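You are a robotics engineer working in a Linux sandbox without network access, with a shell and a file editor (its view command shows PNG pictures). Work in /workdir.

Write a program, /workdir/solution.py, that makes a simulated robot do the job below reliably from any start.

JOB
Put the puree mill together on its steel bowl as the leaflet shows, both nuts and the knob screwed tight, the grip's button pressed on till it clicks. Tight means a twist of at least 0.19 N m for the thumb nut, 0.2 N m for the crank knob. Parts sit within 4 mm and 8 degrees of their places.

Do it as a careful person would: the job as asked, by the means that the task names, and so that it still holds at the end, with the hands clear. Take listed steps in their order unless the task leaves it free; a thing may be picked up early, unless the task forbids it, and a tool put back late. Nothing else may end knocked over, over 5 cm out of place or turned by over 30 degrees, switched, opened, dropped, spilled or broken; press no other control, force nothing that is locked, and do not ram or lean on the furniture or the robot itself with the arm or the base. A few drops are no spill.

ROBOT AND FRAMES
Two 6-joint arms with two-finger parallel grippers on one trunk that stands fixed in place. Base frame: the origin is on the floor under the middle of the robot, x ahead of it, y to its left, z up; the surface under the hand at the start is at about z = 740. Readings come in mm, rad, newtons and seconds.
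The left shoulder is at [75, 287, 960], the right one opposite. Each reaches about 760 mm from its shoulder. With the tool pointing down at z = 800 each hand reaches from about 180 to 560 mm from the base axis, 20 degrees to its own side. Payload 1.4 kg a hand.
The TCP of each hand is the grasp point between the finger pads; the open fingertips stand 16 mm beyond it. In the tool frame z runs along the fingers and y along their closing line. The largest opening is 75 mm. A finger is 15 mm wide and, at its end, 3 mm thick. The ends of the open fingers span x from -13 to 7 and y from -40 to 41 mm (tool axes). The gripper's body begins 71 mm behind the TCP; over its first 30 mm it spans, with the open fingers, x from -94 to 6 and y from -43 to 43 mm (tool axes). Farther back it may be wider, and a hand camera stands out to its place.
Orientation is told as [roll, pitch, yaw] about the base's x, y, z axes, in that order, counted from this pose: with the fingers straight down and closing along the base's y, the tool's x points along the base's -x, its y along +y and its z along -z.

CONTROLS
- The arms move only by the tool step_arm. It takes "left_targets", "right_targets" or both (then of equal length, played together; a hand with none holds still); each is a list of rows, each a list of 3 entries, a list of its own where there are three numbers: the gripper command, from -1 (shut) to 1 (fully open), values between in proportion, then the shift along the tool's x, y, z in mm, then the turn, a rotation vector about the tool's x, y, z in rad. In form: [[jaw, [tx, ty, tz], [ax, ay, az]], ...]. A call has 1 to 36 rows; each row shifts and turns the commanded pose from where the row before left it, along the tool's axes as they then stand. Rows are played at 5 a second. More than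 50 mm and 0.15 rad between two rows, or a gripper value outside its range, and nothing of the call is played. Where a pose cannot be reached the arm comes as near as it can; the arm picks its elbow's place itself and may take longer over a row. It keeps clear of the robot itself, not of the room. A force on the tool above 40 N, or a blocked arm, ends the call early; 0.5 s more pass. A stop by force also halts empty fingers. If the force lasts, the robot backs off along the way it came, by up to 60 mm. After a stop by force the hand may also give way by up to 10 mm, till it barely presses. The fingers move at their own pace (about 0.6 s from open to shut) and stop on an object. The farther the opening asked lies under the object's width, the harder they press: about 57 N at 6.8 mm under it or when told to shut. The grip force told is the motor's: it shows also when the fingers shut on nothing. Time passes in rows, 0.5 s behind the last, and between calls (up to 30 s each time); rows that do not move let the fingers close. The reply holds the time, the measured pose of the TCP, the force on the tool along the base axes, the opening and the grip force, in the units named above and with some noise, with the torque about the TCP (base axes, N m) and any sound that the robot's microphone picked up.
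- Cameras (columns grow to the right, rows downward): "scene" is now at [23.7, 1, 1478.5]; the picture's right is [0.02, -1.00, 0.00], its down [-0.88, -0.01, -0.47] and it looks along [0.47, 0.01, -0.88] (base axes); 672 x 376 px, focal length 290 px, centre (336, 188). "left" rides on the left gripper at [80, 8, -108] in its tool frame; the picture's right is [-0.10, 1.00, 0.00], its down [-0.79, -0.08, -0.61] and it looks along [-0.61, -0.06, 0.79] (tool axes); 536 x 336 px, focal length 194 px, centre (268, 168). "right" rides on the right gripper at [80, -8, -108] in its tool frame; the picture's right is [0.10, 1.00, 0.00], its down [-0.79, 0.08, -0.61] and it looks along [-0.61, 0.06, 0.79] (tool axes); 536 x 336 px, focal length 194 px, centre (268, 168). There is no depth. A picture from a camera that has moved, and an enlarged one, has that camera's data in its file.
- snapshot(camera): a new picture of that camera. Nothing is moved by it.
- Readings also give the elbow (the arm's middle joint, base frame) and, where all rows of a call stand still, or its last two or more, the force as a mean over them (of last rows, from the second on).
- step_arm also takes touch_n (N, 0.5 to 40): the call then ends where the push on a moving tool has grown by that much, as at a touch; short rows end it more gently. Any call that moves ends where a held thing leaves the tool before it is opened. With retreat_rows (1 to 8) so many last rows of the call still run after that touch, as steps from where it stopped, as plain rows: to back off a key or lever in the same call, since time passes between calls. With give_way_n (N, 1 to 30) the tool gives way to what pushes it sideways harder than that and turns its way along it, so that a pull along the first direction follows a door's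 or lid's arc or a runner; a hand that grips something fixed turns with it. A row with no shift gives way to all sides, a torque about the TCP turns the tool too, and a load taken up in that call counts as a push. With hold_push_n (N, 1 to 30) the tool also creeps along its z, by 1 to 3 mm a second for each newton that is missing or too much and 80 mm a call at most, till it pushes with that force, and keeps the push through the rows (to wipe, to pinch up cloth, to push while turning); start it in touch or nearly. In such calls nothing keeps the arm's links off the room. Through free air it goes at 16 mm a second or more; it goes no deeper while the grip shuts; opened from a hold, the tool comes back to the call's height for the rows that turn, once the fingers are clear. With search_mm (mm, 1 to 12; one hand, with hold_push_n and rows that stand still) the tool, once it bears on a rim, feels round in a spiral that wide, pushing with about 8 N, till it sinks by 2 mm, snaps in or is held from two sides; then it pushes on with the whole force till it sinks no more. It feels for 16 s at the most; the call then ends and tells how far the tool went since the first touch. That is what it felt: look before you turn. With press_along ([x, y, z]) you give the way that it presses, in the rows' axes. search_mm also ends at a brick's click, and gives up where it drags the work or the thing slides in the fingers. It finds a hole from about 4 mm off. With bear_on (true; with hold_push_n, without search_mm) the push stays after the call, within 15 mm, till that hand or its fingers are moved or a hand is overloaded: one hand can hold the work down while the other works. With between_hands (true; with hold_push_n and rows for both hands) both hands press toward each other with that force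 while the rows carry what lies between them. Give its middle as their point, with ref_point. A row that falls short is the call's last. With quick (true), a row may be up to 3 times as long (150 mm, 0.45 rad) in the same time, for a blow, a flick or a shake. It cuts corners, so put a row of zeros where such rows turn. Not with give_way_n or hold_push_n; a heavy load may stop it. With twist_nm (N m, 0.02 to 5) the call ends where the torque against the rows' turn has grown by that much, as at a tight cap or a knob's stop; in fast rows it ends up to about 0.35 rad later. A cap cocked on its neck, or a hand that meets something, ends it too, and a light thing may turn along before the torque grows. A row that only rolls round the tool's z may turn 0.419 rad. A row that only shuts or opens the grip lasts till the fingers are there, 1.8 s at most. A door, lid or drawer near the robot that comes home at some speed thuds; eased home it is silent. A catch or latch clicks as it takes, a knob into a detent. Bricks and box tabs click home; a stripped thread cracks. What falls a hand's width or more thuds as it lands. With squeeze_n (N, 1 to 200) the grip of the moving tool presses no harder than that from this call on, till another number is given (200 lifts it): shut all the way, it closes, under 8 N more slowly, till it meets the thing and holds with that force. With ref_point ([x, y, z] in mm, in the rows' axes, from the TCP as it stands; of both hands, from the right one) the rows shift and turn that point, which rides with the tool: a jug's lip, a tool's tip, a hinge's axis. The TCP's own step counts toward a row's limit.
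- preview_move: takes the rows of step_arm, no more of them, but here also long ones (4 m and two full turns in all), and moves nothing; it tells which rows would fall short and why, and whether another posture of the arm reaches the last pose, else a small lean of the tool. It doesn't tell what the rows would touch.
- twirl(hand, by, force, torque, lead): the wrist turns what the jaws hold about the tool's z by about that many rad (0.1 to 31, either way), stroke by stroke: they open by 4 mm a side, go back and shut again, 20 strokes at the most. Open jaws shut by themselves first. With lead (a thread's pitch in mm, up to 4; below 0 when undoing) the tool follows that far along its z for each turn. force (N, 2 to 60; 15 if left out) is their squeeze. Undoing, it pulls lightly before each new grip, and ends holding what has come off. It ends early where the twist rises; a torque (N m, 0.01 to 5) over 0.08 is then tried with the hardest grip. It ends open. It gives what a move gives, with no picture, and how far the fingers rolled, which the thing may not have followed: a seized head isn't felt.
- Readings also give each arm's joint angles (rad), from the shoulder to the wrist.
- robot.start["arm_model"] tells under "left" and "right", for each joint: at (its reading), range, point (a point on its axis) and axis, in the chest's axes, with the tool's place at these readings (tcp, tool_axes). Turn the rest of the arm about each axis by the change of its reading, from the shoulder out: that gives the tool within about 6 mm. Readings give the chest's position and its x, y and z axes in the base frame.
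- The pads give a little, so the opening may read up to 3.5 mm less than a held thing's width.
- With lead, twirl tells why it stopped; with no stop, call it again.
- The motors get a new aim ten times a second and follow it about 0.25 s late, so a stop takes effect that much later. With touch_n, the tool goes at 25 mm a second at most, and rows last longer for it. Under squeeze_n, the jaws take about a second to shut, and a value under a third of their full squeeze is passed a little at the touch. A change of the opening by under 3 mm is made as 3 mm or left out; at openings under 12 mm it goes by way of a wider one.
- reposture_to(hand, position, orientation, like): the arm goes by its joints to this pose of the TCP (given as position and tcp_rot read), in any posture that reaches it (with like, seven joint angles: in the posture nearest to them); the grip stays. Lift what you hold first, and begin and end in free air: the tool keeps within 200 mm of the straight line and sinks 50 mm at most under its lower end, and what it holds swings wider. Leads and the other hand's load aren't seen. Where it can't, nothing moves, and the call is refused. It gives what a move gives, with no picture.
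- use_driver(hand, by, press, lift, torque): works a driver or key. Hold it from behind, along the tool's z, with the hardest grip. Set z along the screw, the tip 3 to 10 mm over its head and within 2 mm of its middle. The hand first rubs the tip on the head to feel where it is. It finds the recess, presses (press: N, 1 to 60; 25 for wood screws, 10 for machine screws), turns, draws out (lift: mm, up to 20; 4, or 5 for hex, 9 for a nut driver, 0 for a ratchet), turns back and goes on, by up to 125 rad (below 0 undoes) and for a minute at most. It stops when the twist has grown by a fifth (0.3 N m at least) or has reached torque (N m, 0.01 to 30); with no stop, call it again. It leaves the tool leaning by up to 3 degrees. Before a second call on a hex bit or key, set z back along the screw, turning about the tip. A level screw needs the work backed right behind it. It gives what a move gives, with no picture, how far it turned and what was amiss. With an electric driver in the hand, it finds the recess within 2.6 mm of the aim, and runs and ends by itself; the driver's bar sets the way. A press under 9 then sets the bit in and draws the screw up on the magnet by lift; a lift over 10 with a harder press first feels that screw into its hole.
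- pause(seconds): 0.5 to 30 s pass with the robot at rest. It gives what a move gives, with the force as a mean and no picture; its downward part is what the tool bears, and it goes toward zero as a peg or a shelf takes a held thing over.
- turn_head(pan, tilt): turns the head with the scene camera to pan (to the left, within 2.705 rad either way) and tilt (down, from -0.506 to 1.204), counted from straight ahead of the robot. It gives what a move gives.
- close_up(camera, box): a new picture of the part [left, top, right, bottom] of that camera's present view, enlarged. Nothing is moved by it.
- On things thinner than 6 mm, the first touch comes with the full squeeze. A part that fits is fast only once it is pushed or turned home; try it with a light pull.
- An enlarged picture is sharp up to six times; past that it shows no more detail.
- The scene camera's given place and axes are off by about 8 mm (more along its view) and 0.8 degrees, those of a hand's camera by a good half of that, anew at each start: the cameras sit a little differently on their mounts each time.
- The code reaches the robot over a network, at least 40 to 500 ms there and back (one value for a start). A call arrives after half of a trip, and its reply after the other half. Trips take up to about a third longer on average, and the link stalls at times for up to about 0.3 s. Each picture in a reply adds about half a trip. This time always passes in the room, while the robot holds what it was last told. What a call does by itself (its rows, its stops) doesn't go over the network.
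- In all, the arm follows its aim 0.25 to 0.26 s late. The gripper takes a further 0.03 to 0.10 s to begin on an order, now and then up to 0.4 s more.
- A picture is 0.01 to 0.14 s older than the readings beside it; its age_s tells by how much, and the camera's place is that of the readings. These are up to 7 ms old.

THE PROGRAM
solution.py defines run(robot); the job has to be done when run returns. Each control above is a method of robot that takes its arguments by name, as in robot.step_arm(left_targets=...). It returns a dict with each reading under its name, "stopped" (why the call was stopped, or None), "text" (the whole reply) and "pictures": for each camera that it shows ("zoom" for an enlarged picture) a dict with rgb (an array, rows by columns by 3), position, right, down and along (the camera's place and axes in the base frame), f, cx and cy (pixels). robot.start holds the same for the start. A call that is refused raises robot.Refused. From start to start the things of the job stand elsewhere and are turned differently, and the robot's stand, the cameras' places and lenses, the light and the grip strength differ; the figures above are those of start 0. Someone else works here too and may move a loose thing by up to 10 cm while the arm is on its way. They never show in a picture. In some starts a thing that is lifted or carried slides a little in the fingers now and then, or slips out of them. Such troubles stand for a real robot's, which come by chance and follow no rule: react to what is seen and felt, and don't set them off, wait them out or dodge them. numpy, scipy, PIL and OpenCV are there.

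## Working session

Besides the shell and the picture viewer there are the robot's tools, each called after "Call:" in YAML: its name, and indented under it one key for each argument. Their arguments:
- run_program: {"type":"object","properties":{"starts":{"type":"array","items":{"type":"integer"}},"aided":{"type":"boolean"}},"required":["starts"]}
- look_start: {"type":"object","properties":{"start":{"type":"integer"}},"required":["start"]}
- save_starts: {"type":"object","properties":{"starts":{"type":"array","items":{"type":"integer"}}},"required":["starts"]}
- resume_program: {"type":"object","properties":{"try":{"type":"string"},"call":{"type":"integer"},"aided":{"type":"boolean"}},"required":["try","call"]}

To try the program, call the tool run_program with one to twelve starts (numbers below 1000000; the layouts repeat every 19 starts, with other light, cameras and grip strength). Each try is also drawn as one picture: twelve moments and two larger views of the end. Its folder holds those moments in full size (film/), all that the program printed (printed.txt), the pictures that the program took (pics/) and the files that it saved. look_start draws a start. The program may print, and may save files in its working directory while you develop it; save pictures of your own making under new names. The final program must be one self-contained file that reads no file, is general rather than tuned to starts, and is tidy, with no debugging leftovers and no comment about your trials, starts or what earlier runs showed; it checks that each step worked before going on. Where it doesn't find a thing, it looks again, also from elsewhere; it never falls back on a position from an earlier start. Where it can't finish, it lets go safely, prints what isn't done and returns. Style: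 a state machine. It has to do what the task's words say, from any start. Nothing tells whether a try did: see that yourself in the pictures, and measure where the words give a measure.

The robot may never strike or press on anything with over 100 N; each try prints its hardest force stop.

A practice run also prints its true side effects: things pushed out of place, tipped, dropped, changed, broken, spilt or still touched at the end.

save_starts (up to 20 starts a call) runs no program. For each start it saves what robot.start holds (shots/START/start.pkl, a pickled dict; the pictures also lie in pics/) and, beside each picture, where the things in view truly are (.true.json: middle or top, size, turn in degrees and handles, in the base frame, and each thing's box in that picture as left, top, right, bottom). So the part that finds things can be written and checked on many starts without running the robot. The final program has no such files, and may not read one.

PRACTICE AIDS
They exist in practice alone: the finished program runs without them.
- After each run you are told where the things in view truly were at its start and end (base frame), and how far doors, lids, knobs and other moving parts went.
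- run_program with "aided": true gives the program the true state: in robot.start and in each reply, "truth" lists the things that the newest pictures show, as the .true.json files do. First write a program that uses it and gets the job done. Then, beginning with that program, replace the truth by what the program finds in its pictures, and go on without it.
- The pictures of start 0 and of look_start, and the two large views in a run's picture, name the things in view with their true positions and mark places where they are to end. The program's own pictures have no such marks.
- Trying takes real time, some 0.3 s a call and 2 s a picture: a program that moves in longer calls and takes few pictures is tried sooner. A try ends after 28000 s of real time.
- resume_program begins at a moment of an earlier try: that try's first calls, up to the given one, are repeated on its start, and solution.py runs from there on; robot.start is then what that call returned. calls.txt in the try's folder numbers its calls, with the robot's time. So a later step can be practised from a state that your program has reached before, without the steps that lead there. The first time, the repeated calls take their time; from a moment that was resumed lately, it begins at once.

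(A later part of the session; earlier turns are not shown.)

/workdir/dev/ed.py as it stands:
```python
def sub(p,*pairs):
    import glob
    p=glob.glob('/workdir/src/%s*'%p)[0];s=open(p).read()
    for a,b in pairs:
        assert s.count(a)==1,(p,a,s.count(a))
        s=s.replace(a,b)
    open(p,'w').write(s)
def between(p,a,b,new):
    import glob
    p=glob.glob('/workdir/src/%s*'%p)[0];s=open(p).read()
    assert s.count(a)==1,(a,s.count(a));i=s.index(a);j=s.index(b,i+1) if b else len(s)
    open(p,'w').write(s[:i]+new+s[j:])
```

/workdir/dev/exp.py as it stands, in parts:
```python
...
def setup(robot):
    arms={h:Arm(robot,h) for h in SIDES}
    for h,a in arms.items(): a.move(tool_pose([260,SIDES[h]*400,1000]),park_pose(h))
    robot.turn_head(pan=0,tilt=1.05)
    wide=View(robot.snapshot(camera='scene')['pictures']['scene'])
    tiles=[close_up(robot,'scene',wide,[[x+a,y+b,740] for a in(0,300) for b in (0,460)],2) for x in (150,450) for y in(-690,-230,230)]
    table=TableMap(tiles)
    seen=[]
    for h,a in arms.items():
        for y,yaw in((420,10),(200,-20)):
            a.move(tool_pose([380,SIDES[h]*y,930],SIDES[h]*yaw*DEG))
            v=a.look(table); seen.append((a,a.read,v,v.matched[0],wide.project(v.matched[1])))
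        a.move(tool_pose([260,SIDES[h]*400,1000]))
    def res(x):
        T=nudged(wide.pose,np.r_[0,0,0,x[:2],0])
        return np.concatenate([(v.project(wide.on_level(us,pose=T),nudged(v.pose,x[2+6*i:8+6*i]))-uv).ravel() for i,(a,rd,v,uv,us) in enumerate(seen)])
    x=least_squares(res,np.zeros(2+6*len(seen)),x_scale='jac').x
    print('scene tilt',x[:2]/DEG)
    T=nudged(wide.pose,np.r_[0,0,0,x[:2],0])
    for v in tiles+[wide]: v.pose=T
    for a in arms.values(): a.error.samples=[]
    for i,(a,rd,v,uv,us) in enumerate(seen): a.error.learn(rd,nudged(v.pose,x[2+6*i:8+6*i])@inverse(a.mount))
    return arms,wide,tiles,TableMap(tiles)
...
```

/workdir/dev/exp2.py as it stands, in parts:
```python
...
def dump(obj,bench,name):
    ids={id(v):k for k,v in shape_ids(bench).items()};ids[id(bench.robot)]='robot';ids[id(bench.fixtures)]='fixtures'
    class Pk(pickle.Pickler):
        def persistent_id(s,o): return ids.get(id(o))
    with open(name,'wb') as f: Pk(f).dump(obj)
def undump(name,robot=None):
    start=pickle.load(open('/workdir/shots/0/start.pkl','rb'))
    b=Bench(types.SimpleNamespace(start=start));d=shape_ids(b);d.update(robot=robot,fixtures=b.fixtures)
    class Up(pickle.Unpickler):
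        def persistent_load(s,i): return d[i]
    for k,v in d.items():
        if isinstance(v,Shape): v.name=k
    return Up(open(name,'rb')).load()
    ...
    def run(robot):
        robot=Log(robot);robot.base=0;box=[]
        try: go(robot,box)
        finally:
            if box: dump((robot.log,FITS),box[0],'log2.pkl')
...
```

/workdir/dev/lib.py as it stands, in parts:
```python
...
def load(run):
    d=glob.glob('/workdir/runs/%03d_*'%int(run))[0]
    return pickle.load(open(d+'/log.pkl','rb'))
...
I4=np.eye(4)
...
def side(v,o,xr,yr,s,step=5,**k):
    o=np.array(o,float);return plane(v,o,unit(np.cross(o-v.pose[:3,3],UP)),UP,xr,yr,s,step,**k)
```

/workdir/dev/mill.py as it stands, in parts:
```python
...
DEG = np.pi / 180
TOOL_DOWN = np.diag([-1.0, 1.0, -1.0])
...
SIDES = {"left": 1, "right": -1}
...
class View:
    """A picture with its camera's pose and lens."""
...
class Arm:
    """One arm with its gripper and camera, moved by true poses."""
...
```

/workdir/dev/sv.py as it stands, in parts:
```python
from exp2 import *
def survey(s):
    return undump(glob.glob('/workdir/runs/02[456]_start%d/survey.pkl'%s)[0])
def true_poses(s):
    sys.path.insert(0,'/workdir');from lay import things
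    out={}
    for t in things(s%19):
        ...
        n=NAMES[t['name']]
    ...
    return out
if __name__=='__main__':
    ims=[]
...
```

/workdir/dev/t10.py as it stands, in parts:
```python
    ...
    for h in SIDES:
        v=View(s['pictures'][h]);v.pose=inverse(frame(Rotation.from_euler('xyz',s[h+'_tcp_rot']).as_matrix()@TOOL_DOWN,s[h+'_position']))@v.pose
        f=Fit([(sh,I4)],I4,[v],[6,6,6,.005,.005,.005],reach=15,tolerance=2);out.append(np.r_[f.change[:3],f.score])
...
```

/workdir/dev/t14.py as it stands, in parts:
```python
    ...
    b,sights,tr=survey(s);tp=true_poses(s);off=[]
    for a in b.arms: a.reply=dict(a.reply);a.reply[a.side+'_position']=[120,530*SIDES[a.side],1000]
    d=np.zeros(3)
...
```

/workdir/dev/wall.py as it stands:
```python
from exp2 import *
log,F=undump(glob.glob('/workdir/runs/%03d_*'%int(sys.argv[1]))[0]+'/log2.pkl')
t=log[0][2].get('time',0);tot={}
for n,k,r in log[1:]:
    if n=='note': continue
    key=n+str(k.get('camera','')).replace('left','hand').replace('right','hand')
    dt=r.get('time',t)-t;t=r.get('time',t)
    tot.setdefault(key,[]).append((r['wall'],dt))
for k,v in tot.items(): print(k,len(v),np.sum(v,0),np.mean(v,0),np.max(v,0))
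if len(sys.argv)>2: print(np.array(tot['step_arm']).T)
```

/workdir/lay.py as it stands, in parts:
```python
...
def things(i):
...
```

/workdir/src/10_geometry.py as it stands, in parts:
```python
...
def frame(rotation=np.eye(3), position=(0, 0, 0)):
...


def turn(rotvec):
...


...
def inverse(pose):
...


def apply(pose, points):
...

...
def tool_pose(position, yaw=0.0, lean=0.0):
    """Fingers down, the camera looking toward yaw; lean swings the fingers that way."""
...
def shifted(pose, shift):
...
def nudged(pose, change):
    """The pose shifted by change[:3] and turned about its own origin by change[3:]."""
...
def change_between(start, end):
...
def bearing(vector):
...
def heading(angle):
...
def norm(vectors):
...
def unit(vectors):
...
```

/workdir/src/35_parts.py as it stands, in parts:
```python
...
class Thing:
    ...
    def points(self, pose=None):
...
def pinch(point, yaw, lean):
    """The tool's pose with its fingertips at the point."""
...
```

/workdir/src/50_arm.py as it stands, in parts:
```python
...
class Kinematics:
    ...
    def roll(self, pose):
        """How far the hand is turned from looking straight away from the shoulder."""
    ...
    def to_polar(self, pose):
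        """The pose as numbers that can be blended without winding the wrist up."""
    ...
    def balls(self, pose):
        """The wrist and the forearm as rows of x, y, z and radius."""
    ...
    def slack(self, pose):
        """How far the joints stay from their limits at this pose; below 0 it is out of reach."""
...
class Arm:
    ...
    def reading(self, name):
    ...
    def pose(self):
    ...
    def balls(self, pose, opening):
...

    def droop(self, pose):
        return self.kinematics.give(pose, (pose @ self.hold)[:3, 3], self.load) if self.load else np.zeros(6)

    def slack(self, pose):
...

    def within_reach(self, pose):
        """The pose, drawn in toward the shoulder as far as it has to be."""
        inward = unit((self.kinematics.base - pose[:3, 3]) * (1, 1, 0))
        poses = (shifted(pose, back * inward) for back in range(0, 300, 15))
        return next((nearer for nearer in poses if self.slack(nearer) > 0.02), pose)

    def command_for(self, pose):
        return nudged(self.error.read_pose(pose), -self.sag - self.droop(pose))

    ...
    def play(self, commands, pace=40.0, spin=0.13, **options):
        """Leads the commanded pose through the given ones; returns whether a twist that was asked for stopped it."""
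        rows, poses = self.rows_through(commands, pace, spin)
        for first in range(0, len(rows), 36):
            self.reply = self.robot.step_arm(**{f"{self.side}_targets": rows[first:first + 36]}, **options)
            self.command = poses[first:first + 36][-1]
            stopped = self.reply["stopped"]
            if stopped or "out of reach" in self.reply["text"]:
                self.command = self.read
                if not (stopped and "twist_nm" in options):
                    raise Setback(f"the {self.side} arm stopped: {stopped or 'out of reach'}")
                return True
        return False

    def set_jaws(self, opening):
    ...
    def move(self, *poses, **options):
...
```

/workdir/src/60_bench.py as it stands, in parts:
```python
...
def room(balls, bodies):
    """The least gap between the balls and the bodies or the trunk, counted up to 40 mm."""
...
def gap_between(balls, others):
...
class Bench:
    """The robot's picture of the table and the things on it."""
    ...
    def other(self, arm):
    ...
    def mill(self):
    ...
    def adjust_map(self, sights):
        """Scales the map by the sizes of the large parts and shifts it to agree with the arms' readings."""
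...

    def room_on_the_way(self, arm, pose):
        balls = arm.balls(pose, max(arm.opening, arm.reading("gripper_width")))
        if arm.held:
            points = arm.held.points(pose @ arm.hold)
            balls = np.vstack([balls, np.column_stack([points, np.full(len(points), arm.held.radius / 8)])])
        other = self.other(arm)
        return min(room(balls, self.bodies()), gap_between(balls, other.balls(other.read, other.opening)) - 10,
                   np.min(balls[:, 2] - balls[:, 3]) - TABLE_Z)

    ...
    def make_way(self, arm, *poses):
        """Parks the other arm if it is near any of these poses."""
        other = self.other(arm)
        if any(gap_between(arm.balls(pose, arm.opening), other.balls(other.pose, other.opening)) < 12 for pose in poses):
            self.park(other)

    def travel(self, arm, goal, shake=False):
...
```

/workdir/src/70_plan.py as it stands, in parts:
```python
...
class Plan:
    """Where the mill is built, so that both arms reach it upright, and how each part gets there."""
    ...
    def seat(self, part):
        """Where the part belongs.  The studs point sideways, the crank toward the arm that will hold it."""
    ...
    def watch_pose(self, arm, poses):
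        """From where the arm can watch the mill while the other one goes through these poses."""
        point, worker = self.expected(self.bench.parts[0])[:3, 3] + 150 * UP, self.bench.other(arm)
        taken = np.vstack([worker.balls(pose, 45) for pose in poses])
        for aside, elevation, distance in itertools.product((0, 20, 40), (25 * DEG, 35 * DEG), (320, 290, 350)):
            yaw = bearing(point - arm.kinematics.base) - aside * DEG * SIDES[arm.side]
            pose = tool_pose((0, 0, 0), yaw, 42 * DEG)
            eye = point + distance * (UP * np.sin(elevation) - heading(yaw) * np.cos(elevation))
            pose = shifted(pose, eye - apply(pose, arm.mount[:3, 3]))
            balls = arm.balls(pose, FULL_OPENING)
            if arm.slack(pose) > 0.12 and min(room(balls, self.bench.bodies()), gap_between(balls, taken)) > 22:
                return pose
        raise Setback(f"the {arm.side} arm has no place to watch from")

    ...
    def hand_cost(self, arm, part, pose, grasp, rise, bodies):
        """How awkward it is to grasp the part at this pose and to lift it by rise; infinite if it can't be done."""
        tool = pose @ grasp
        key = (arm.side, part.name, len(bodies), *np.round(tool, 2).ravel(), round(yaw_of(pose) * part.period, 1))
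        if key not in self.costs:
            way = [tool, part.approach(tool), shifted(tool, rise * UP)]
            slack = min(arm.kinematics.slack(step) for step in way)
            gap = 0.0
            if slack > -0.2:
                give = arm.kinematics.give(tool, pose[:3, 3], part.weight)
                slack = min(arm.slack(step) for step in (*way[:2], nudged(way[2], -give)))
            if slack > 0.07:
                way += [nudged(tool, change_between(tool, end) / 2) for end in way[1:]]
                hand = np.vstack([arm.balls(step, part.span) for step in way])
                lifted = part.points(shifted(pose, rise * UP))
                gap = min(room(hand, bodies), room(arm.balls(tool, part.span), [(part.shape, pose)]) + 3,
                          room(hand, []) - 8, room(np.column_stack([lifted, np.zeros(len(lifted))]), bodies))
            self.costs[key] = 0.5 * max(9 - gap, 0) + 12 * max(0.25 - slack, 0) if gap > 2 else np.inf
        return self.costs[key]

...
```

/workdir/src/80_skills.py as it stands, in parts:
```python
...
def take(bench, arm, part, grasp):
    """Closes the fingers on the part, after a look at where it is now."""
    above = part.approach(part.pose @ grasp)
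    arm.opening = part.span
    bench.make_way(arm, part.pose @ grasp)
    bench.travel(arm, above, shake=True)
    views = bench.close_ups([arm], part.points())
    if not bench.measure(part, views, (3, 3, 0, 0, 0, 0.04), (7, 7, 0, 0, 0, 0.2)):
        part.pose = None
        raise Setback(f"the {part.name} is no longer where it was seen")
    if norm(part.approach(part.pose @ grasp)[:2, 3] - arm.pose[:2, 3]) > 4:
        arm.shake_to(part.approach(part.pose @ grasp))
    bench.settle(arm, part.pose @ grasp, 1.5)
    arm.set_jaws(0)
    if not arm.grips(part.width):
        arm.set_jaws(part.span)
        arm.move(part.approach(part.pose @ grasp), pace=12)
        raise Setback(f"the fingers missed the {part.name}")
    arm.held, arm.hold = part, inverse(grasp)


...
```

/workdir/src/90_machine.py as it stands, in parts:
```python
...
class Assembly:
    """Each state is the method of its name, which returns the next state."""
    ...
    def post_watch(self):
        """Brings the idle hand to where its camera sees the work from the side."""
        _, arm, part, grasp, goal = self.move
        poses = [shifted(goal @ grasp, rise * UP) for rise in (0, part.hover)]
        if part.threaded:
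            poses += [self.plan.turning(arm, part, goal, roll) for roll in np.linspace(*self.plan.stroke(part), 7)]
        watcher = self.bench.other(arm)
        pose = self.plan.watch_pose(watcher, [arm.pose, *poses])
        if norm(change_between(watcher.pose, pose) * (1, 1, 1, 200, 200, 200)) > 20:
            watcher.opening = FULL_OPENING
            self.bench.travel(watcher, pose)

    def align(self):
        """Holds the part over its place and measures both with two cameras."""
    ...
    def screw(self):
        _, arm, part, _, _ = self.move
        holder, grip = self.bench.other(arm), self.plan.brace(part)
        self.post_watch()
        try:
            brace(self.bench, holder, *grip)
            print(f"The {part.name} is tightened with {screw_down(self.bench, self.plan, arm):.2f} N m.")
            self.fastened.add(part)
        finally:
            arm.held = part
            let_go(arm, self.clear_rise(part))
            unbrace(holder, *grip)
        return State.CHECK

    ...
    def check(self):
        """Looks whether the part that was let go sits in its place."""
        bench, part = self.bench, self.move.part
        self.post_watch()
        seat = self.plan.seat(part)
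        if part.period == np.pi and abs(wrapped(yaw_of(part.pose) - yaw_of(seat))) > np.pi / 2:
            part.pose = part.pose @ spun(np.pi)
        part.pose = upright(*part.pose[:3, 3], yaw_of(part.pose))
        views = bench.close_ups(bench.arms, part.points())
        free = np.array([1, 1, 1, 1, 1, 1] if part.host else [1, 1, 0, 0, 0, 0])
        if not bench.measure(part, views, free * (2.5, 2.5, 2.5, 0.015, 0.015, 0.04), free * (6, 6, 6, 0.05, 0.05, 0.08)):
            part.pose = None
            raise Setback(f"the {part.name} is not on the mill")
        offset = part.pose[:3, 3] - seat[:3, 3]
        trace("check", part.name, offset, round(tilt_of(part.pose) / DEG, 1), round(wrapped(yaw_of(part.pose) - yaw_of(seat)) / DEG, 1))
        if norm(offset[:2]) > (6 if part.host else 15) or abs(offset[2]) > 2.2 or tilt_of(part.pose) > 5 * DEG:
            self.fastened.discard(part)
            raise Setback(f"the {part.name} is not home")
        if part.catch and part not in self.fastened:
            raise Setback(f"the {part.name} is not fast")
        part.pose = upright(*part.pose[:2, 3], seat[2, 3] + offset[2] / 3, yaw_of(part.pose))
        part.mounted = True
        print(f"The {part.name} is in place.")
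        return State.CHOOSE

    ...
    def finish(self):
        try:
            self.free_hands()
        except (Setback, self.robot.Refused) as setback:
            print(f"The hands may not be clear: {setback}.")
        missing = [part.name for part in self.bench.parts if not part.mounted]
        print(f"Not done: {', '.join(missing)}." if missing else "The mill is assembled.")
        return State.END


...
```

```bash
cd /workdir/dev; mkdir -p old; mv t[0-9]*.py reg*.py dims.py wall.py hist.py mock.py sv.py exp.py exp2.py tp*.pkl found*.pkl old/; cat > prep.py <<'EOF'
from lib import *
mill.trace=lambda *a:0
class Up(pickle.Unpickler):
    def persistent_load(s,i): return None
View.__setstate__=lambda v,d:v.__dict__.update(d,edge_cache={})
for s in map(int,sys.argv[1:]):
    o,sights,tr=Up(open(glob.glob('/workdir/runs/02[456]_start%d/survey.pkl'%s)[0],'rb')).load()
    b=Bench(types.SimpleNamespace(start=pickle.load(open('/workdir/shots/0/start.pkl','rb'))));b.scene,b.tiles=o.scene,o.tiles
    for a,x in zip(b.arms,o.arms): a.mount=x.mount;a.reply=x.reply
    b.adjust_map([(b.arms[a.side=='right'],*r) for a,*r in sights]);b.survey()
    print(s,[n for n,t in b.things.items() if t.pose is None],end=' ')
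    pickle.dump(({n:t.pose for n,t in b.things.items()},b.top,[(a.mount,a.error.samples,a.error.weights) for a in b.arms]),open(f'lay{s}.pkl','wb'))
EOF
cat > mock.py <<'EOF'
from lib import *
class MockRobot:
    class Refused(Exception): pass
    def __init__(s,start):
        s.start=start;s.r={k:v for k,v in start.items() if k not in('pictures','truth')};s.r.update(text='',stopped=None,heard='click');s.n=0;s.calls=0
        s.T={h:frame(Rotation.from_euler('xyz',start[h+'_tcp_rot']).as_matrix()@TOOL_DOWN,start[h+'_position']) for h in SIDES}
    def out(s):
        s.calls+=1
        for h,T in s.T.items(): s.r[h+'_position']=T[:3,3].copy();s.r[h+'_tcp_rot']=Rotation.from_matrix(T[:3,:3]@TOOL_DOWN).as_euler('xyz')
        return dict(s.r)
    def step_arm(s,**k):
        for h in SIDES:
            rows=k.get(h+'_targets',[])
            assert len(rows)<=36
            for j,t,a in rows:
                assert norm(np.array(t))<=50*(3 if k.get('quick') else 1) and norm(np.array(a))<=.15*(3 if k.get('quick') else 1)
                s.T[h]=s.T[h]@frame(turn(a),t);s.r[h+'_gripper_width']=max(12,(j+1)*37.5);s.r['time']+=.2;s.r[h+'_wrist_torque']=[0,0,.6 if j==-1 else .1]
        s.n+='twist_nm' in k;s.r['stopped']='twist' if 'twist_nm' in k and s.n%10==0 else None
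        s.r['time']=round(s.r['time']+.7,1)
        return s.out()
    def __getattr__(s,n): return lambda **k:s.out()
class FakeFit:
    def __init__(s,shapes,guess,views,spread,others=()): s.pose=s.guess=guess;s.change=np.zeros(6);s.score=.7;s.seen=300
fake=types.SimpleNamespace(matched=([1],[1]),pose=I4)
mill.Fit=FakeFit;Arm.look=lambda *a:fake;mill.close_up=lambda *a,**k:fake;Arm.grips=lambda *a:True;mill.trace=lambda *a:0
Bench.picture_scene=Bench.survey=lambda s:None
_wd=mill.work_down
def wd(b,arm,seat): _wd(b,arm,seat);arm.move(seat@inverse(arm.hold));return True
mill.work_down=wd
def make(s):
    m=MockRobot(pickle.load(open('/workdir/shots/0/start.pkl','rb')));A=Assembly(m);b=A.bench
    poses,b.top,arms=pickle.load(open(f'/workdir/dev/lay{s}.pkl','rb'))
    for n,p in poses.items(): b.things[n].pose=p
    for a,x in zip(b.arms,arms): a.mount,a.error.samples,a.error.weights=x;a.move(tool_pose((260,400*SIDES[a.side],1000)))
    return A
out=[]
def say(t):
    if 'in place' not in t and 'tightened' not in t and 'click' not in t and 'assembled' not in t: out.append(t)
mill.print=say;Assembly.MOST_SETBACKS=1
_nt=Plan.next_transfer
def nt(p):
    m,mount=_nt(p);k=m.arm.kinematics;lean=round(-k.to_polar(m.part.pose@m.grasp)[5]/DEG)
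    if not mount or m.cost>LIM: out.append(f"{m.arm.side[0].upper()}:{m.part.name.replace('left ','l').replace('right ','r')}{'' if mount else '>'+'%d,%d'%tuple(m.goal[:2,3])}"+(f"(c{m.cost:.0f} l{lean} r{k.roll(m.part.pose@m.grasp):.1f},{k.roll(m.goal@m.grasp):.1f})" if m.cost>LIM else ''))
    return m,mount
Plan.next_transfer=nt;LIM=float(os.environ.get('LIM',7))
if __name__=='__main__':
    for s in map(int,sys.argv[1:]):
        out.clear();A=make(s);t=time.time();A.run(State.CHOOSE)
        print(s,f'cpu{time.time()-t:.0f} t{A.robot.r["time"]:.0f}',A.plan and A.plan.station[:2,3],*out,flush=True)
EOF
(python3 prep.py $(seq 20 29) > a.txt 2>&1 & python3 prep.py $(seq 30 38) > b.txt 2>&1; wait); cat a.txt b.txt; LIM=0 python3 mock.py 38
```

```text
20 [] 21 [] 22 [] 23 [] 24 [] 25 [] 26 [] 27 [] 28 [] 29 [] 30 [] 31 [] 32 ['spring'] 33 [] 34 [] 35 [] 36 [] 37 [] 38 [] 38 cpu16 t63 [350.  50.] R:rnut>395,-300(c3 l24 r0.5,0.0) R:knob>290,45(c3 l-12 r0.2,0.8) L:knob>365,300(c4 l36 r-0.5,-0.3) Setback: the right arm cannot get out of the way. Setback: the right arm cannot get out of the way. The hands may not be clear: the right arm cannot get out of the way. Not done: bowl, hopper, disc, paddle, spring, collar, bar, left nut, right nut, crank, knob, grip, button.
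```

```bash
cd /workdir/dev; cat > why.py <<'EOF'
from mock import *
_route=Bench.route
def route(b,arm,goal):
    r=_route(b,arm,goal)
    if r is None:
        k=arm.kinematics;print('no route',arm.side,arm.held and arm.held.name,k.to_polar(arm.pose),'->',k.to_polar(goal),'other',b.other(arm).pose[:3,3],'room',[round(b.room_on_the_way(arm,p),1) for p in(arm.pose,goal)],'slack',[round(arm.slack(p),2) for p in(arm.pose,goal)])
        _r,_s=b.room_on_the_way,arm.slack;log=[]
        b.room_on_the_way=lambda a,p:log.append(('room',p[:3,3].round(),round(_r(a,p),1))) or _r(a,p)
        arm.slack=lambda p:log.append(('slack',p[:3,3].round(),round(_s(p),2))) or _s(p)
        _w=arm.within_reach;n=[0]
        def w(p):
            if n[0]%4==0 and 0<n[0]<4*int(os.environ.get('N',7)): print('   ',*log[-1])
            n[0]+=1;return _w(p)
        arm.within_reach=w;_route(b,arm,goal);sys.exit()
    return r
Bench.route=route
A=make(int(sys.argv[1]));A.run(State.CHOOSE);print(out)
EOF
python3 why.py 38
```

```text
no route right None [415.93   0.99 780.9    0.85   0.     0.21  -0.  ] -> [ 237.79   -1.32 1000.      0.09    0.      0.      0.  ] other [ 260.  400. 1000.] room [np.float64(12.8), 40.0] slack [np.float64(0.33), np.float64(0.1)]
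    slack [289.  47. 900.] -0.06
    slack [289.  47. 900.] -0.06
    slack [289.  47. 900.] -0.06
    slack [289.  47. 898.] -0.05
    slack [289.  47. 898.] -0.05
    slack [289.  47. 898.] -0.05
```

```bash
cd /workdir/dev; python3 - <<'EOF'
from ed import *
between('50','    def within_reach(','    def command_for','''    def within_reach(self, pose):
        """The pose, drawn in and leant toward the shoulder as far as it has to be."""
        inward = unit((self.kinematics.base - pose[:3, 3]) * (1, 1, 0))
        poses = (nudged(pose, steps * np.r_[8 * inward, 2 * DEG * np.cross(UP, inward)]) for steps in range(25))
        return next((nearer for nearer in poses if self.slack(nearer) > 0.05), pose)

''')
sub('70',('''        return sum(0.7 + part.radius / 40 for part in blockers) + (max(near - 385, 0) / 20) ** 2 \\
''','''        knob = self.bench.things["knob"].pose
        hand_over = knob is not None and (knob[1, 3] > 0) != (spot[1] > 0)
        return sum(0.7 + part.radius / 40 for part in blockers) + 1.5 * hand_over + (max(near - 385, 0) / 20) ** 2 \\
'''))
EOF
sed -i "s/not in t: out.append(t)/not in t: out.append(t[:70])/" mock.py
(python3 mock.py $(seq 20 29) > a.txt 2>&1 & python3 mock.py $(seq 30 38) > b.txt 2>&1; wait); cat a.txt b.txt
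```

```text
20 cpu11 t236 [350. -60.] R:collar>395,-285 R:grip>365,-330 L:lnut>365,315 R:rnut>455,-270 Setback: the right arm has no place to watch from. Setback: the right arm has no place to watch from. Not done: hopper, disc, paddle, spring, collar, bar, left nut, right n
21 cpu30 t1016 [360. -50.] R:spring>395,-315 R:rnut>440,-300 L:collar>410,315 L:lnut>350,330 Setback: the left arm has no place to watch from. Setback: the left arm has no place to watch from. Not done: grip, button.
22 cpu9 t211 [360. -50.] R:rnut>395,-300 R:grip>440,-300 L:crank>395,330 Setback: the right arm has no place to watch from. Setback: the right arm has no place to watch from. Not done: hopper, disc, paddle, spring, collar, bar, left nut, right n
23 cpu21 t802 [370. -40.] R:spring>395,-300 R:collar>440,-285 L:lnut>395,300 Setback: the right arm has no place to watch from. Setback: the left arm has no place to watch from. Not done: crank, knob, grip, button.
24 cpu24 t271 [370. -40.] R:spring>380,-270 R:rnut>350,-315 R:grip>425,-255 R:knob>350,-375 R:button>335,-270(c7 l36 r-1.5,0.7) Setback: the right arm has no place to watch from. Setback: the right arm has no place to watch from. Not done: hopper, disc, paddle, spring, collar, bar, left nut, right n
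25 cpu10 t208 [340. -80.] L:lnut>440,300 L:crank>395,390 R:knob>395,-285 Setback: the right arm has no place to watch from. Setback: the right arm has no place to watch from. Not done: hopper, disc, paddle, spring, collar, bar, left nut, right n
26 cpu22 t205 [370. -50.] R:rnut>395,-300 L:button>380,315 L:lnut>425,330 Setback: the right arm has no place to watch from. Setback: the right arm has no place to watch from. Not done: hopper, disc, paddle, spring, collar, bar, left nut, right n
27 cpu11 t226 [ 350. -130.] L:lnut>395,300 R:rnut>410,-300 R:crank>560,-345 R:knob>365,-270 Setback: the right arm has no place to watch from. Setback: the right arm has no place to watch from. Not done: hopper, disc, paddle, spring, collar, bar, left nut, right n
28 cpu10 t253 [360. -50.] R:rnut>395,-315 R:knob>470,-315 R:spring>350,-270(c8 l46 r0.8,0.7) L:lnut>395,300 Setback: the right arm has no place to watch from. Setback: the left arm has no place to watch from. Not done: hopper, disc, paddle, spring, collar, bar, left nut, right n
29 cpu10 t152 [360. -50.] L:lnut>395,315(c8 l46 r-1.4,-0.6) Setback: the right arm has no place to watch from. Setback: the right arm has no place to watch from. Not done: hopper, disc, paddle, spring, collar, bar, left nut, right n
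30 cpu21 t241 [360. -50.] R:rnut>395,-300 R:knob>440,-270 R:crank>410,-405 R:button>440,-330 Setback: the right arm has no place to watch from. Setback: the right arm has no place to watch from. Not done: hopper, disc, paddle, spring, collar, bar, left nut, right n
31 cpu39 t1057 [350.  50.] R:spring>410,-300 L:bar>275,435 L:knob>335,285 R:rnut>380,-255 Setback: the right arm has no place to watch from. Setback: the right arm has no place to watch from. Not done: button.
Traceback (most recent call last):
  File "/workdir/dev/mock.py", line 48, in <module>
    out.clear();A=make(s);t=time.time();A.run(State.CHOOSE)
                                        ~~~~~^^^^^^^^^^^^^^
  File "/workdir/dev/mill.py", line 1905, in run
    state = getattr(self, state.name.lower())()
  File "/workdir/dev/mill.py", line 1932, in search
    bench.take_stock(Overview(view, [view]), missing)
                     ~~~~~~~~^^^^^^^^^^^^^^
  File "/workdir/dev/mill.py", line 838, in __init__
    rgb, covered = wide.from_above(TableMap.CORNER, TableMap.SHAPE)
                   ^^^^^^^^^^^^^^^
AttributeError: 'types.SimpleNamespace' object has no attribute 'from_above'
```

```bash
cd /workdir/dev; cat > t1.py <<'EOF'
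from mock import *
A=make(22);b=A.bench
for S in((360,-50),(350,-130)):
  point=np.r_[S,890]
  for arm in b.arms[::-1][:2 if S[1]>-100 else 1]:
    print(S,arm.side)
    for aside in(0,20,40):
      for el,lean in((25,42),(33,30),(33,42),(40,20)):
        o=[]
        for d in(260,290,320,350):
            yaw=bearing(point-arm.kinematics.base)-aside*DEG*SIDES[arm.side];pose=tool_pose((0,0,0),yaw,lean*DEG)
            eye=point+d*(UP*np.sin(el*DEG)-heading(yaw)*np.cos(el*DEG));pose=shifted(pose,eye-apply(pose,arm.mount[:3,3]));balls=arm.balls(pose,75)
            w=b.other(arm);T=np.vstack([w.balls(pinch(point+z*UP,bearing(point-w.kinematics.base)+r,0),45) for r in np.linspace(-1.8,1.8,7) for z in(-50,30)])
            o.append(f'{arm.slack(pose):5.2f}/{room(balls,[]):3.0f}/{gap_between(balls,T):3.0f}')
        print(' ',aside,el,lean,*o)
EOF
python3 t1.py
```

```text
(360, -50) right
  0 25 42  0.72/ 40/-39  0.72/ 40/-16  0.73/ 40/ 10  0.63/ 40/ 38
  0 33 30  0.75/ 40/-63  0.66/ 40/-48  0.55/ 40/-24  0.45/ 40/  3
  0 33 42  0.89/ 40/-60  0.79/ 40/-32  0.68/ 40/ -2  0.56/ 40/ 27
  0 40 20  0.54/ 40/-79  0.45/ 40/-70  0.36/ 40/-52  0.27/ 40/-25
  20 25 42  0.79/ 40/-49  0.79/ 40/-28  0.66/ 40/ -2  0.51/ 40/ 26
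  20 33 30  0.69/ 40/-73  0.60/ 40/-60  0.49/ 40/-36  0.38/ 40/ -8
  20 33 42  0.82/ 40/-72  0.71/ 40/-43  0.58/ 40/-13  0.45/ 40/ 17
  20 40 20  0.50/ 40/-88  0.42/ 40/-84  0.32/ 40/-64  0.22/ 40/-36
  40 25 42  0.66/ 40/-53  0.53/ 40/-33  0.39/ 40/ -8  0.24/ 40/ 20
  40 33 30  0.53/ 40/-77  0.42/ 40/-63  0.31/ 40/-41  0.20/ 40/-14
  40 33 42  0.58/ 40/-73  0.45/ 40/-47  0.31/ 40/-17  0.16/ 40/ 12
  40 40 20  0.40/ 40/-88  0.31/ 40/-85  0.21/ 40/-67  0.11/ 40/-40
(360, -50) left
  0 25 42  0.92/ 40/-16  0.88/ 40/ -4  0.85/ 40/ 25  0.84/ 40/ 51
  0 33 30  0.81/ 40/-40  0.75/ 40/-24  0.67/ 40/ -7  0.59/ 40/ 18
  0 33 42  1.00/ 40/-41  0.92/ 40/-15  0.83/ 40/ 13  0.74/ 40/ 38
  0 40 20  0.55/ 40/-78  0.49/ 40/-56  0.42/ 40/-31  0.34/ 40/ -8
  20 25 42  0.99/ 40/-28  0.95/ 40/-15  0.86/ 40/  6  0.75/ 40/ 32
  20 33 30  0.75/ 40/-41  0.68/ 40/-37  0.60/ 40/-25  0.51/ 40/ -0
  20 33 42  0.92/ 40/-47  0.83/ 40/-31  0.74/ 40/ -5  0.64/ 40/ 25
  20 40 20  0.51/ 40/-70  0.44/ 40/-55  0.37/ 40/-44  0.29/ 40/-23
  40 25 42  0.76/ 40/-40  0.66/ 40/-27  0.55/ 40/ -9  0.43/ 40/ 18
  40 33 30  0.56/ 40/-43  0.48/ 40/-53  0.39/ 40/-40  0.29/ 40/-14
  40 33 42  0.66/ 40/-51  0.56/ 40/-43  0.45/ 40/-17  0.32/ 40/ 13
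  40 40 20  0.38/ 40/-60  0.31/ 40/-52  0.23/ 40/-50  0.14/ 40/-32
(350, -130) right
  0 25 42  0.62/ 40/-52  0.64/ 40/-32  0.58/ 40/ -6  0.44/ 40/ 22
  0 33 30  0.67/ 40/-79  0.56/ 40/-63  0.44/ 40/-40  0.32/ 40/-12
  0 33 42  0.78/ 40/-75  0.66/ 40/-46  0.53/ 40/-16  0.41/ 40/ 14
  0 40 20  0.50/ 40/-90  0.40/ 40/-86  0.30/ 40/-67  0.19/ 40/-39
  20 25 42  0.68/ 40/-50  0.62/ 40/-32  0.46/ 40/ -7  0.26/ 40/ 20
  20 33 30  0.62/ 40/-79  0.50/ 40/-59  0.38/ 40/-40  0.24/ 40/-13
  20 33 42  0.71/ 40/-71  0.57/ 40/-45  0.42/ 40/-17  0.26/ 40/ 12
  20 40 20  0.47/ 40/-90  0.37/ 40/-87  0.26/ 40/-63  0.15/ 40/-39
  40 25 42  0.54/ 40/-53  0.38/ 40/-33  0.22/ 40/ -7  0.06/ 40/ 21
  40 33 30  0.47/ 40/-77  0.35/ 40/-63  0.22/ 40/-41  0.09/ 40/-13
  40 33 42  0.48/ 40/-74  0.32/ 40/-47  0.16/ 40/-17 -0.01/ 40/ 13
  40 40 20  0.38/ 40/-89  0.28/ 40/-85  0.17/ 40/-67  0.05/ 40/-40
```

```bash
cd /workdir/dev; python3 - <<'EOF'
from ed import *
sub('70',('for aside, elevation, distance in itertools.product((0, 20, 40), (25 * DEG, 35 * DEG), (320, 290, 350)):','for distance, aside in itertools.product(range(335, 460, 30), (0, 25)):'),
('distance * (UP * np.sin(elevation) - heading(yaw) * np.cos(elevation))','distance * unit(0.42 * UP - heading(yaw))'),('taken)) > 22','taken)) > 18'))
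EOF
sed -i "s/^    for n,p in poses.items(): b.things\[n\].pose=p/    for n,p in poses.items(): b.things[n].pose=p if p is not None else upright(412,-78)/" mock.py
(python3 mock.py $(seq 20 29) > a.txt 2>&1 & python3 mock.py $(seq 30 38) > b.txt 2>&1; wait); cat a.txt b.txt | sed -E 's/>[0-9]+,-?[0-9]{3}/>/g'
```

```text
20 cpu18 t236 [350. -60.] R:collar> R:grip> L:lnut> R:rnut> Setback: the left arm cannot get out of the way. Setback: the left arm cannot get out of the way. Not done: hopper, disc, paddle, spring, collar, bar, left nut, right n
21 cpu39 t1043 [360. -50.] R:spring> R:rnut> L:collar> L:lnut> Setback: the right arm cannot get out of the way.
22 cpu29 t811 [360. -50.] R:rnut> R:grip> L:crank> Setback: the left arm cannot get out of the way. Setback: the right arm finds no free way. Not done: knob, grip, button.
23 cpu13 t202 [370. -40.] R:spring> R:collar> L:lnut> Setback: the left arm cannot get out of the way. Setback: the left arm cannot get out of the way. Not done: hopper, disc, paddle, spring, collar, bar, left nut, right n
24 cpu29 t258 [370. -40.] R:spring> R:rnut> R:grip> R:knob> R:button>(c7 l36 r-1.5,0.7) Setback: the left arm cannot get out of the way. Setback: the left arm cannot get out of the way. Not done: hopper, disc, paddle, spring, collar, bar, left nut, right n
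25 cpu25 t1010 [340. -80.] L:lnut> L:crank> R:knob>
26 cpu43 t1020 [370. -50.] R:rnut> L:button> L:lnut> L:spring(c9 l-12 r-0.9,-1.8) Setback: the left arm finds no free way. L:spring(c9 l-12 r-0.9,-1.8)
27 cpu15 t225 [ 350. -130.] L:lnut> R:rnut> R:crank> R:knob> Setback: the left arm cannot get out of the way. Setback: the left arm cannot get out of the way. Not done: hopper, disc, paddle, spring, collar, bar, left nut, right n
28 cpu24 t476 [360. -50.] R:rnut> R:knob> R:spring>(c8 l46 r0.8,0.7) L:lnut> Setback: the left arm cannot get out of the way. Setback: the left arm finds no free way. Not done: bar, left nut, right nut, crank, knob, grip, button.
29 cpu23 t379 [360. -50.] L:lnut>(c8 l46 r-1.4,-0.6) Setback: the left arm cannot get out of the way. Setback: the right arm finds no free way. The hands may not be clear: the right arm finds no free way. Not done: bar, left nut, right nut, crank, knob, grip, button.
30 cpu28 t227 [360. -50.] R:rnut> R:knob> R:crank> R:button> Setback: the left arm cannot get out of the way. Setback: the left arm cannot get out of the way. Not done: hopper, disc, paddle, spring, collar, bar, left nut, right n
31 cpu47 t1076 [350.  50.] R:spring> L:bar> L:knob> R:rnut> Setback: the left arm cannot get out of the way.
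32 cpu22 t325 [350. -50.] R:spring> R:rnut> R:paddle> Setback: the right arm finds no free way. Setback: the right arm finds no free way. Not done: collar, bar, left nut, right nut, crank, knob, grip, button.
33 cpu46 t1030 [370.  50.] L:lnut> L:knob> R:grip> R:collar(c7 l-12 r1.6,1.8) Setback: the left arm finds no free way.
34 cpu23 t1012 [ 350. -100.] R:collar> L:bar> R:button> R:rnut> R:crank(c11 l-12 r-0.7,-1.2)
35 cpu25 t318 [340.  60.] R:disc> R:rnut> L:knob> R:button> Setback: the left arm finds no free way. Setback: the left arm finds no free way. Not done: spring, collar, bar, left nut, right nut, crank, knob, grip,
36 cpu19 t230 [350. -50.] R:collar> L:rnut>305,-45 R:rnut> R:knob> Setback: the left arm cannot get out of the way. Setback: the left arm cannot get out of the way. Not done: hopper, disc, paddle, spring, collar, bar, left nut, right n
37 cpu15 t237 [360.  50.] R:rnut> L:button> R:disc> L:knob>(c8 l46 r0.5,-0.8) Setback: the left arm cannot get out of the way. Setback: the left arm cannot get out of the way. Not done: hopper, disc, paddle, spring, collar, bar, left nut, right n
38 cpu47 t978 [350.  50.] R:rnut> R:knob>290,45 L:knob> Setback: the left arm finds no free way. Setback: the right arm cannot get out of the way. Not done: grip, button.
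```

```bash
cd /workdir/dev; export N=4; (for s in 23 27 35; do python3 why.py $s; done > a.txt 2>&1 & for s in 32 22; do python3 why.py $s; done > b.txt 2>&1; wait); cat a.txt b.txt | sed 's/np.float64//g'
```

```text
no route right None [245.38  -1.37 985.66   0.15  -0.06  -0.03  -0.  ] -> [ 191.79    0.75 1006.94   -0.05    0.     -0.73    0.  ] other [303.87 -51.1  899.04] room [40.0, (4.6)] slack [(0.24), (0.63)]
    room [ 269. -291. 1007.] 3.9
    room [ 268. -296. 1007.] 9.8
    room [ 268. -296. 1007.] 9.8
no route right None [241.76  -1.37 989.05   0.15  -0.06  -0.     0.  ] -> [ 130.44    0.63 1001.53   -0.1    -0.     -0.73   -0.  ] other [ 284.7  -143.91  900.13] room [40.0, (0.5)] slack [(0.2), (0.38)]
    room [ 233. -338. 1002.] 7.1
    room [ 233. -338. 1002.] 7.1
    room [ 233. -338. 1002.] 7.1
no route left None [196.66  -0.74 991.66   0.03  -0.01  -0.72   0.  ] -> [488.41  -0.62 783.    -0.69   0.     0.    -0.  ] other [ 119.35 -530.9   997.58] room [40.0, (0.6)] slack [(0.64), (0.2)]
    room [444.  28. 878.] 2.0
    room [444.  28. 878.] 2.0
    room [444.  28. 878.] 2.0
no route right None [383.33   0.71 933.8    0.77   0.    -0.    -0.  ] -> [450.04   0.44 776.     0.18  -0.     0.    -0.  ] other [227.57  89.69 990.35] room [(25.8), (8.7)] slack [(0.24), (0.48)]
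    room [ 463. -108.  815.] 0.8
    room [ 463. -108.  815.] 0.8
    room [ 463. -108.  815.] 0.8
no route right None [243.37  -1.35 990.2    0.13  -0.04  -0.02  -0.  ] -> [ 179.95    0.76 1007.07   -0.06    0.     -0.73    0.  ] other [293.77 -61.01 899.17] room [40.0, (13.2)] slack [(0.2), (0.59)]
    room [ 261. -289. 1007.] 1.0
    room [ 261. -294. 1007.] 6.4
    room [ 261. -294. 1007.] 6.4
```

```bash
cd /workdir/dev; python3 - <<'EOF'
from ed import *
sub('70',("taken = np.vstack([worker.balls(pose, 45) for pose in poses])","taken = np.vstack([worker.loaded_balls(pose) for pose in poses])"),('taken)) > 18','taken)) > 24'),
('''                way += [nudged(tool, change_between(tool, end) / 2) for end in way[1:]]
                hand = np.vstack([arm.balls(step, part.span) for step in way])
                lifted = part.points(shifted(pose, rise * UP))
                gap = min(room(hand, bodies), room(arm.balls(tool, part.span), [(part.shape, pose)]) + 3,
                          room(hand, []) - 8, room(np.column_stack([lifted, np.zeros(len(lifted))]), bodies))
            self.costs[key] = 0.5 * max(9 - gap, 0) + 12 * max(0.25 - slack, 0) if gap > 2 else np.inf
''','''                hands = [arm.balls(step, part.span) for step in way[:2]]
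                balls = np.vstack([*hands, np.pad(part.points(shifted(pose, rise * UP)), ((0, 0), (0, 1)))])
                swept = np.vstack([balls + (0, 0, up, 0) for up in range(0, 140, 15)])
                gap = min(room(swept, bodies), room(balls, []) - 8, room(hands[0], [(part.shape, pose)]) + 3)
            self.costs[key] = 0.5 * max(9 - gap, 0) + 12 * max(0.25 - slack, 0) if gap > 3.5 else np.inf
'''))
between('60','    def room_on_the_way','        return min(room(balls','''    def room_on_the_way(self, arm, pose):
        balls, other = arm.loaded_balls(pose), self.other(arm)
''')
sub('60',("gap_between(arm.balls(pose, arm.opening), other.balls(other.pose, other.opening)) < 12","gap_between(arm.loaded_balls(pose), other.balls(other.pose, other.opening)) < 15"))
sub('50',('    def droop(','''    def loaded_balls(self, pose):
        balls = [self.balls(pose, max(self.opening, self.reading("gripper_width")))]
        if self.held:
            balls.append(np.pad(self.held.points(pose @ self.hold), ((0, 0), (0, 1)), constant_values=self.held.radius / 8))
        return np.vstack(balls)

    def droop('''))
sub('80',("    arm.opening = part.span\n    bench.make_way","    arm.set_jaws(part.span)\n    bench.make_way"))
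sub('90',('''            watcher.opening = FULL_OPENING
            self.bench.travel(watcher, pose)
''','''            self.bench.travel(watcher, pose)
            watcher.set_jaws(FULL_OPENING)
'''))
EOF
(python3 mock.py $(seq 20 29) > a.txt 2>&1 & python3 mock.py $(seq 30 38) > b.txt 2>&1; wait); cat a.txt b.txt | sed -E 's/[LR]:[a-z]+>[0-9]+,-?[0-9]{3}( |$)/+/g; s/Setback: the//g; s/(Not done: [a-z ]+).*/\1/'
```

```text
20 cpu25 t1034 [350. -60.] ++++R:knob(c7 l0 r-1.7,1.6)
21 cpu38 t1068 [360. -50.] ++++
22 cpu29 t1061 [360. -50.] ++++
23 cpu26 t1095 [370. -40.] ++++ left arm cannot get out of the way.
24 cpu43 t1046 [370. -40.] ++++R:button>335,-270(c7 l36 r-1.5,0.7) R:crank(c11 l0 r-1.8,-1.4)
25 cpu25 t1034 [340. -80.] +++
26 cpu42 t1041 [370. -50.] +++L:spring(c9 l-12 r-0.9,-1.8)
27 cpu26 t1091 [ 350. -130.] +++++
28 cpu12 t208 [360. -50.] ++R:spring>350,-270(c8 l46 r0.8,0.7) ++ left arm cannot get out of the way. re is no place to put the hopper down. The hands may not be clear: there is no place to put the hopper down. Not done: hopper
29 cpu25 t390 [360. -50.] L:lnut>395,315(c8 l46 r-1.4,-0.6)  left arm cannot get out of the way.  right arm finds no free way. The hands may not be clear: the right arm finds no free way. Not done: bar
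30 cpu50 t1024 [360. -50.] ++++
31 cpu53 t1112 [350.  50.] ++++ left arm cannot get out of the way.
32 cpu25 t338 [350. -50.] +++ right arm finds no free way.  right arm finds no free way. Not done: collar
33 cpu46 t1054 [370.  50.] +++R:collar(c7 l-12 r1.6,1.8)  left arm finds no free way.
34 cpu24 t1039 [ 350. -100.] ++++R:crank(c11 l-12 r-0.7,-1.2)
35 cpu30 t327 [340.  60.] ++++ left arm finds no free way.  left arm finds no free way. Not done: spring
36 cpu21 t262 [350. -50.] +L:rnut>305,-45 +++ left arm cannot get out of the way.  left arm cannot get out of the way. Not done: hopper
37 cpu27 t1073 [360.  50.] +++L:knob>335,300(c7 l36 r-0.0,-0.8)  left arm cannot get out of the way.
38 cpu37 t1054 [350.  50.] +R:knob>290,45 +
```

```bash
cd /workdir/dev; export N=8; (for s in 28 23 29 36; do python3 why.py $s; done > a.txt 2>&1 & for s in 32 35; do python3 why.py $s; done > b.txt 2>&1; wait); cat a.txt b.txt | sed 's/np.float64//g' | uniq | tr -s ' ' | tr -d '\n' | sed 's/no route/\n/g'
```

```text
 right None [239.07 -1.35 991.09 0.12 -0.03 0. 0. ] -> [ 178.46 0.75 1004.57 -0.05 0. -0.73 0. ] other [293.92 -44.06 899.35] room [40.0, (24.5)] slack [(0.13), (0.54)] room [ 246. -249. 1005.] 8.3 room [ 222. -216. 1040.] 15.7 slack [ 113. -533. 1024.] -0.0
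 right None [245.38 -1.37 985.66 0.15 -0.06 -0.03 0. ] -> [ 191.79 0.75 1006.94 -0.05 0. -0.73 0. ] other [303.87 -51.1 899.04] room [40.0, (4.7)] slack [(0.24), (0.63)] room [ 266. -275. 1007.] 10.7 room [ 266. -280. 1007.] 15.9 room [ 255. -252. 1042.] 12.8 room [ 254. -252. 1042.] 13.5 room [ 233. -217. 1077.] 12.3
 right None [241.85 -1.32 990.92 0.1 -0.01 -0.02 0. ] -> [ 164.61 0.76 1016.31 -0.07 0. -0.73 0. ] other [293.78 -61.04 899.11] room [40.0, (24.3)] slack [(0.16), (0.48)] room [ 247. -277. 1016.] 14.6 room [ 246. -277. 1016.] 14.8 room [ 219. -236. 1051.] 13.9 room [ 219. -236. 1051.] 14.1 slack [ 120. -534. 1048.] -0.07
 right None [ 237.79 -1.32 1000. 0.09 -0. -0. 0. ] -> [ 175.33 0.75 1010.12 -0.04 -0. -0.73 0. ] other [283.85 -44.02 899.25] room [40.0, (23.5)] slack [(0.12), (0.55)] room [ 253. -277. 1010.] 14.9 room [ 228. -233. 1045.] 9.1 room [ 228. -222. 1080.] 13.1
 right None [383.33 0.71 933.8 0.77 0. -0. 0. ] -> [450.04 0.44 776. 0.18 -0. 0. -0. ] other [227.57 89.69 990.35] room [(26.3), (8.5)] slack [(0.24), (0.48)] room [ 463. -108. 815.] 0.4 room [ 462. -109. 815.] -0.6 room [ 460. -109. 814.] -2.2
 left None [196.66 -0.74 991.66 0.03 -0.01 -0.72 0. ] -> [488.41 -0.62 783. -0.69 0. 0. -0. ] other [ 119.35 -530.9 997.58] room [40.0, (11.6)] slack [(0.64), (0.2)] room [453. 22. 821.] 2.8 room [452. 22. 820.] 2.2 room [452. 23. 820.] 1.0
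```

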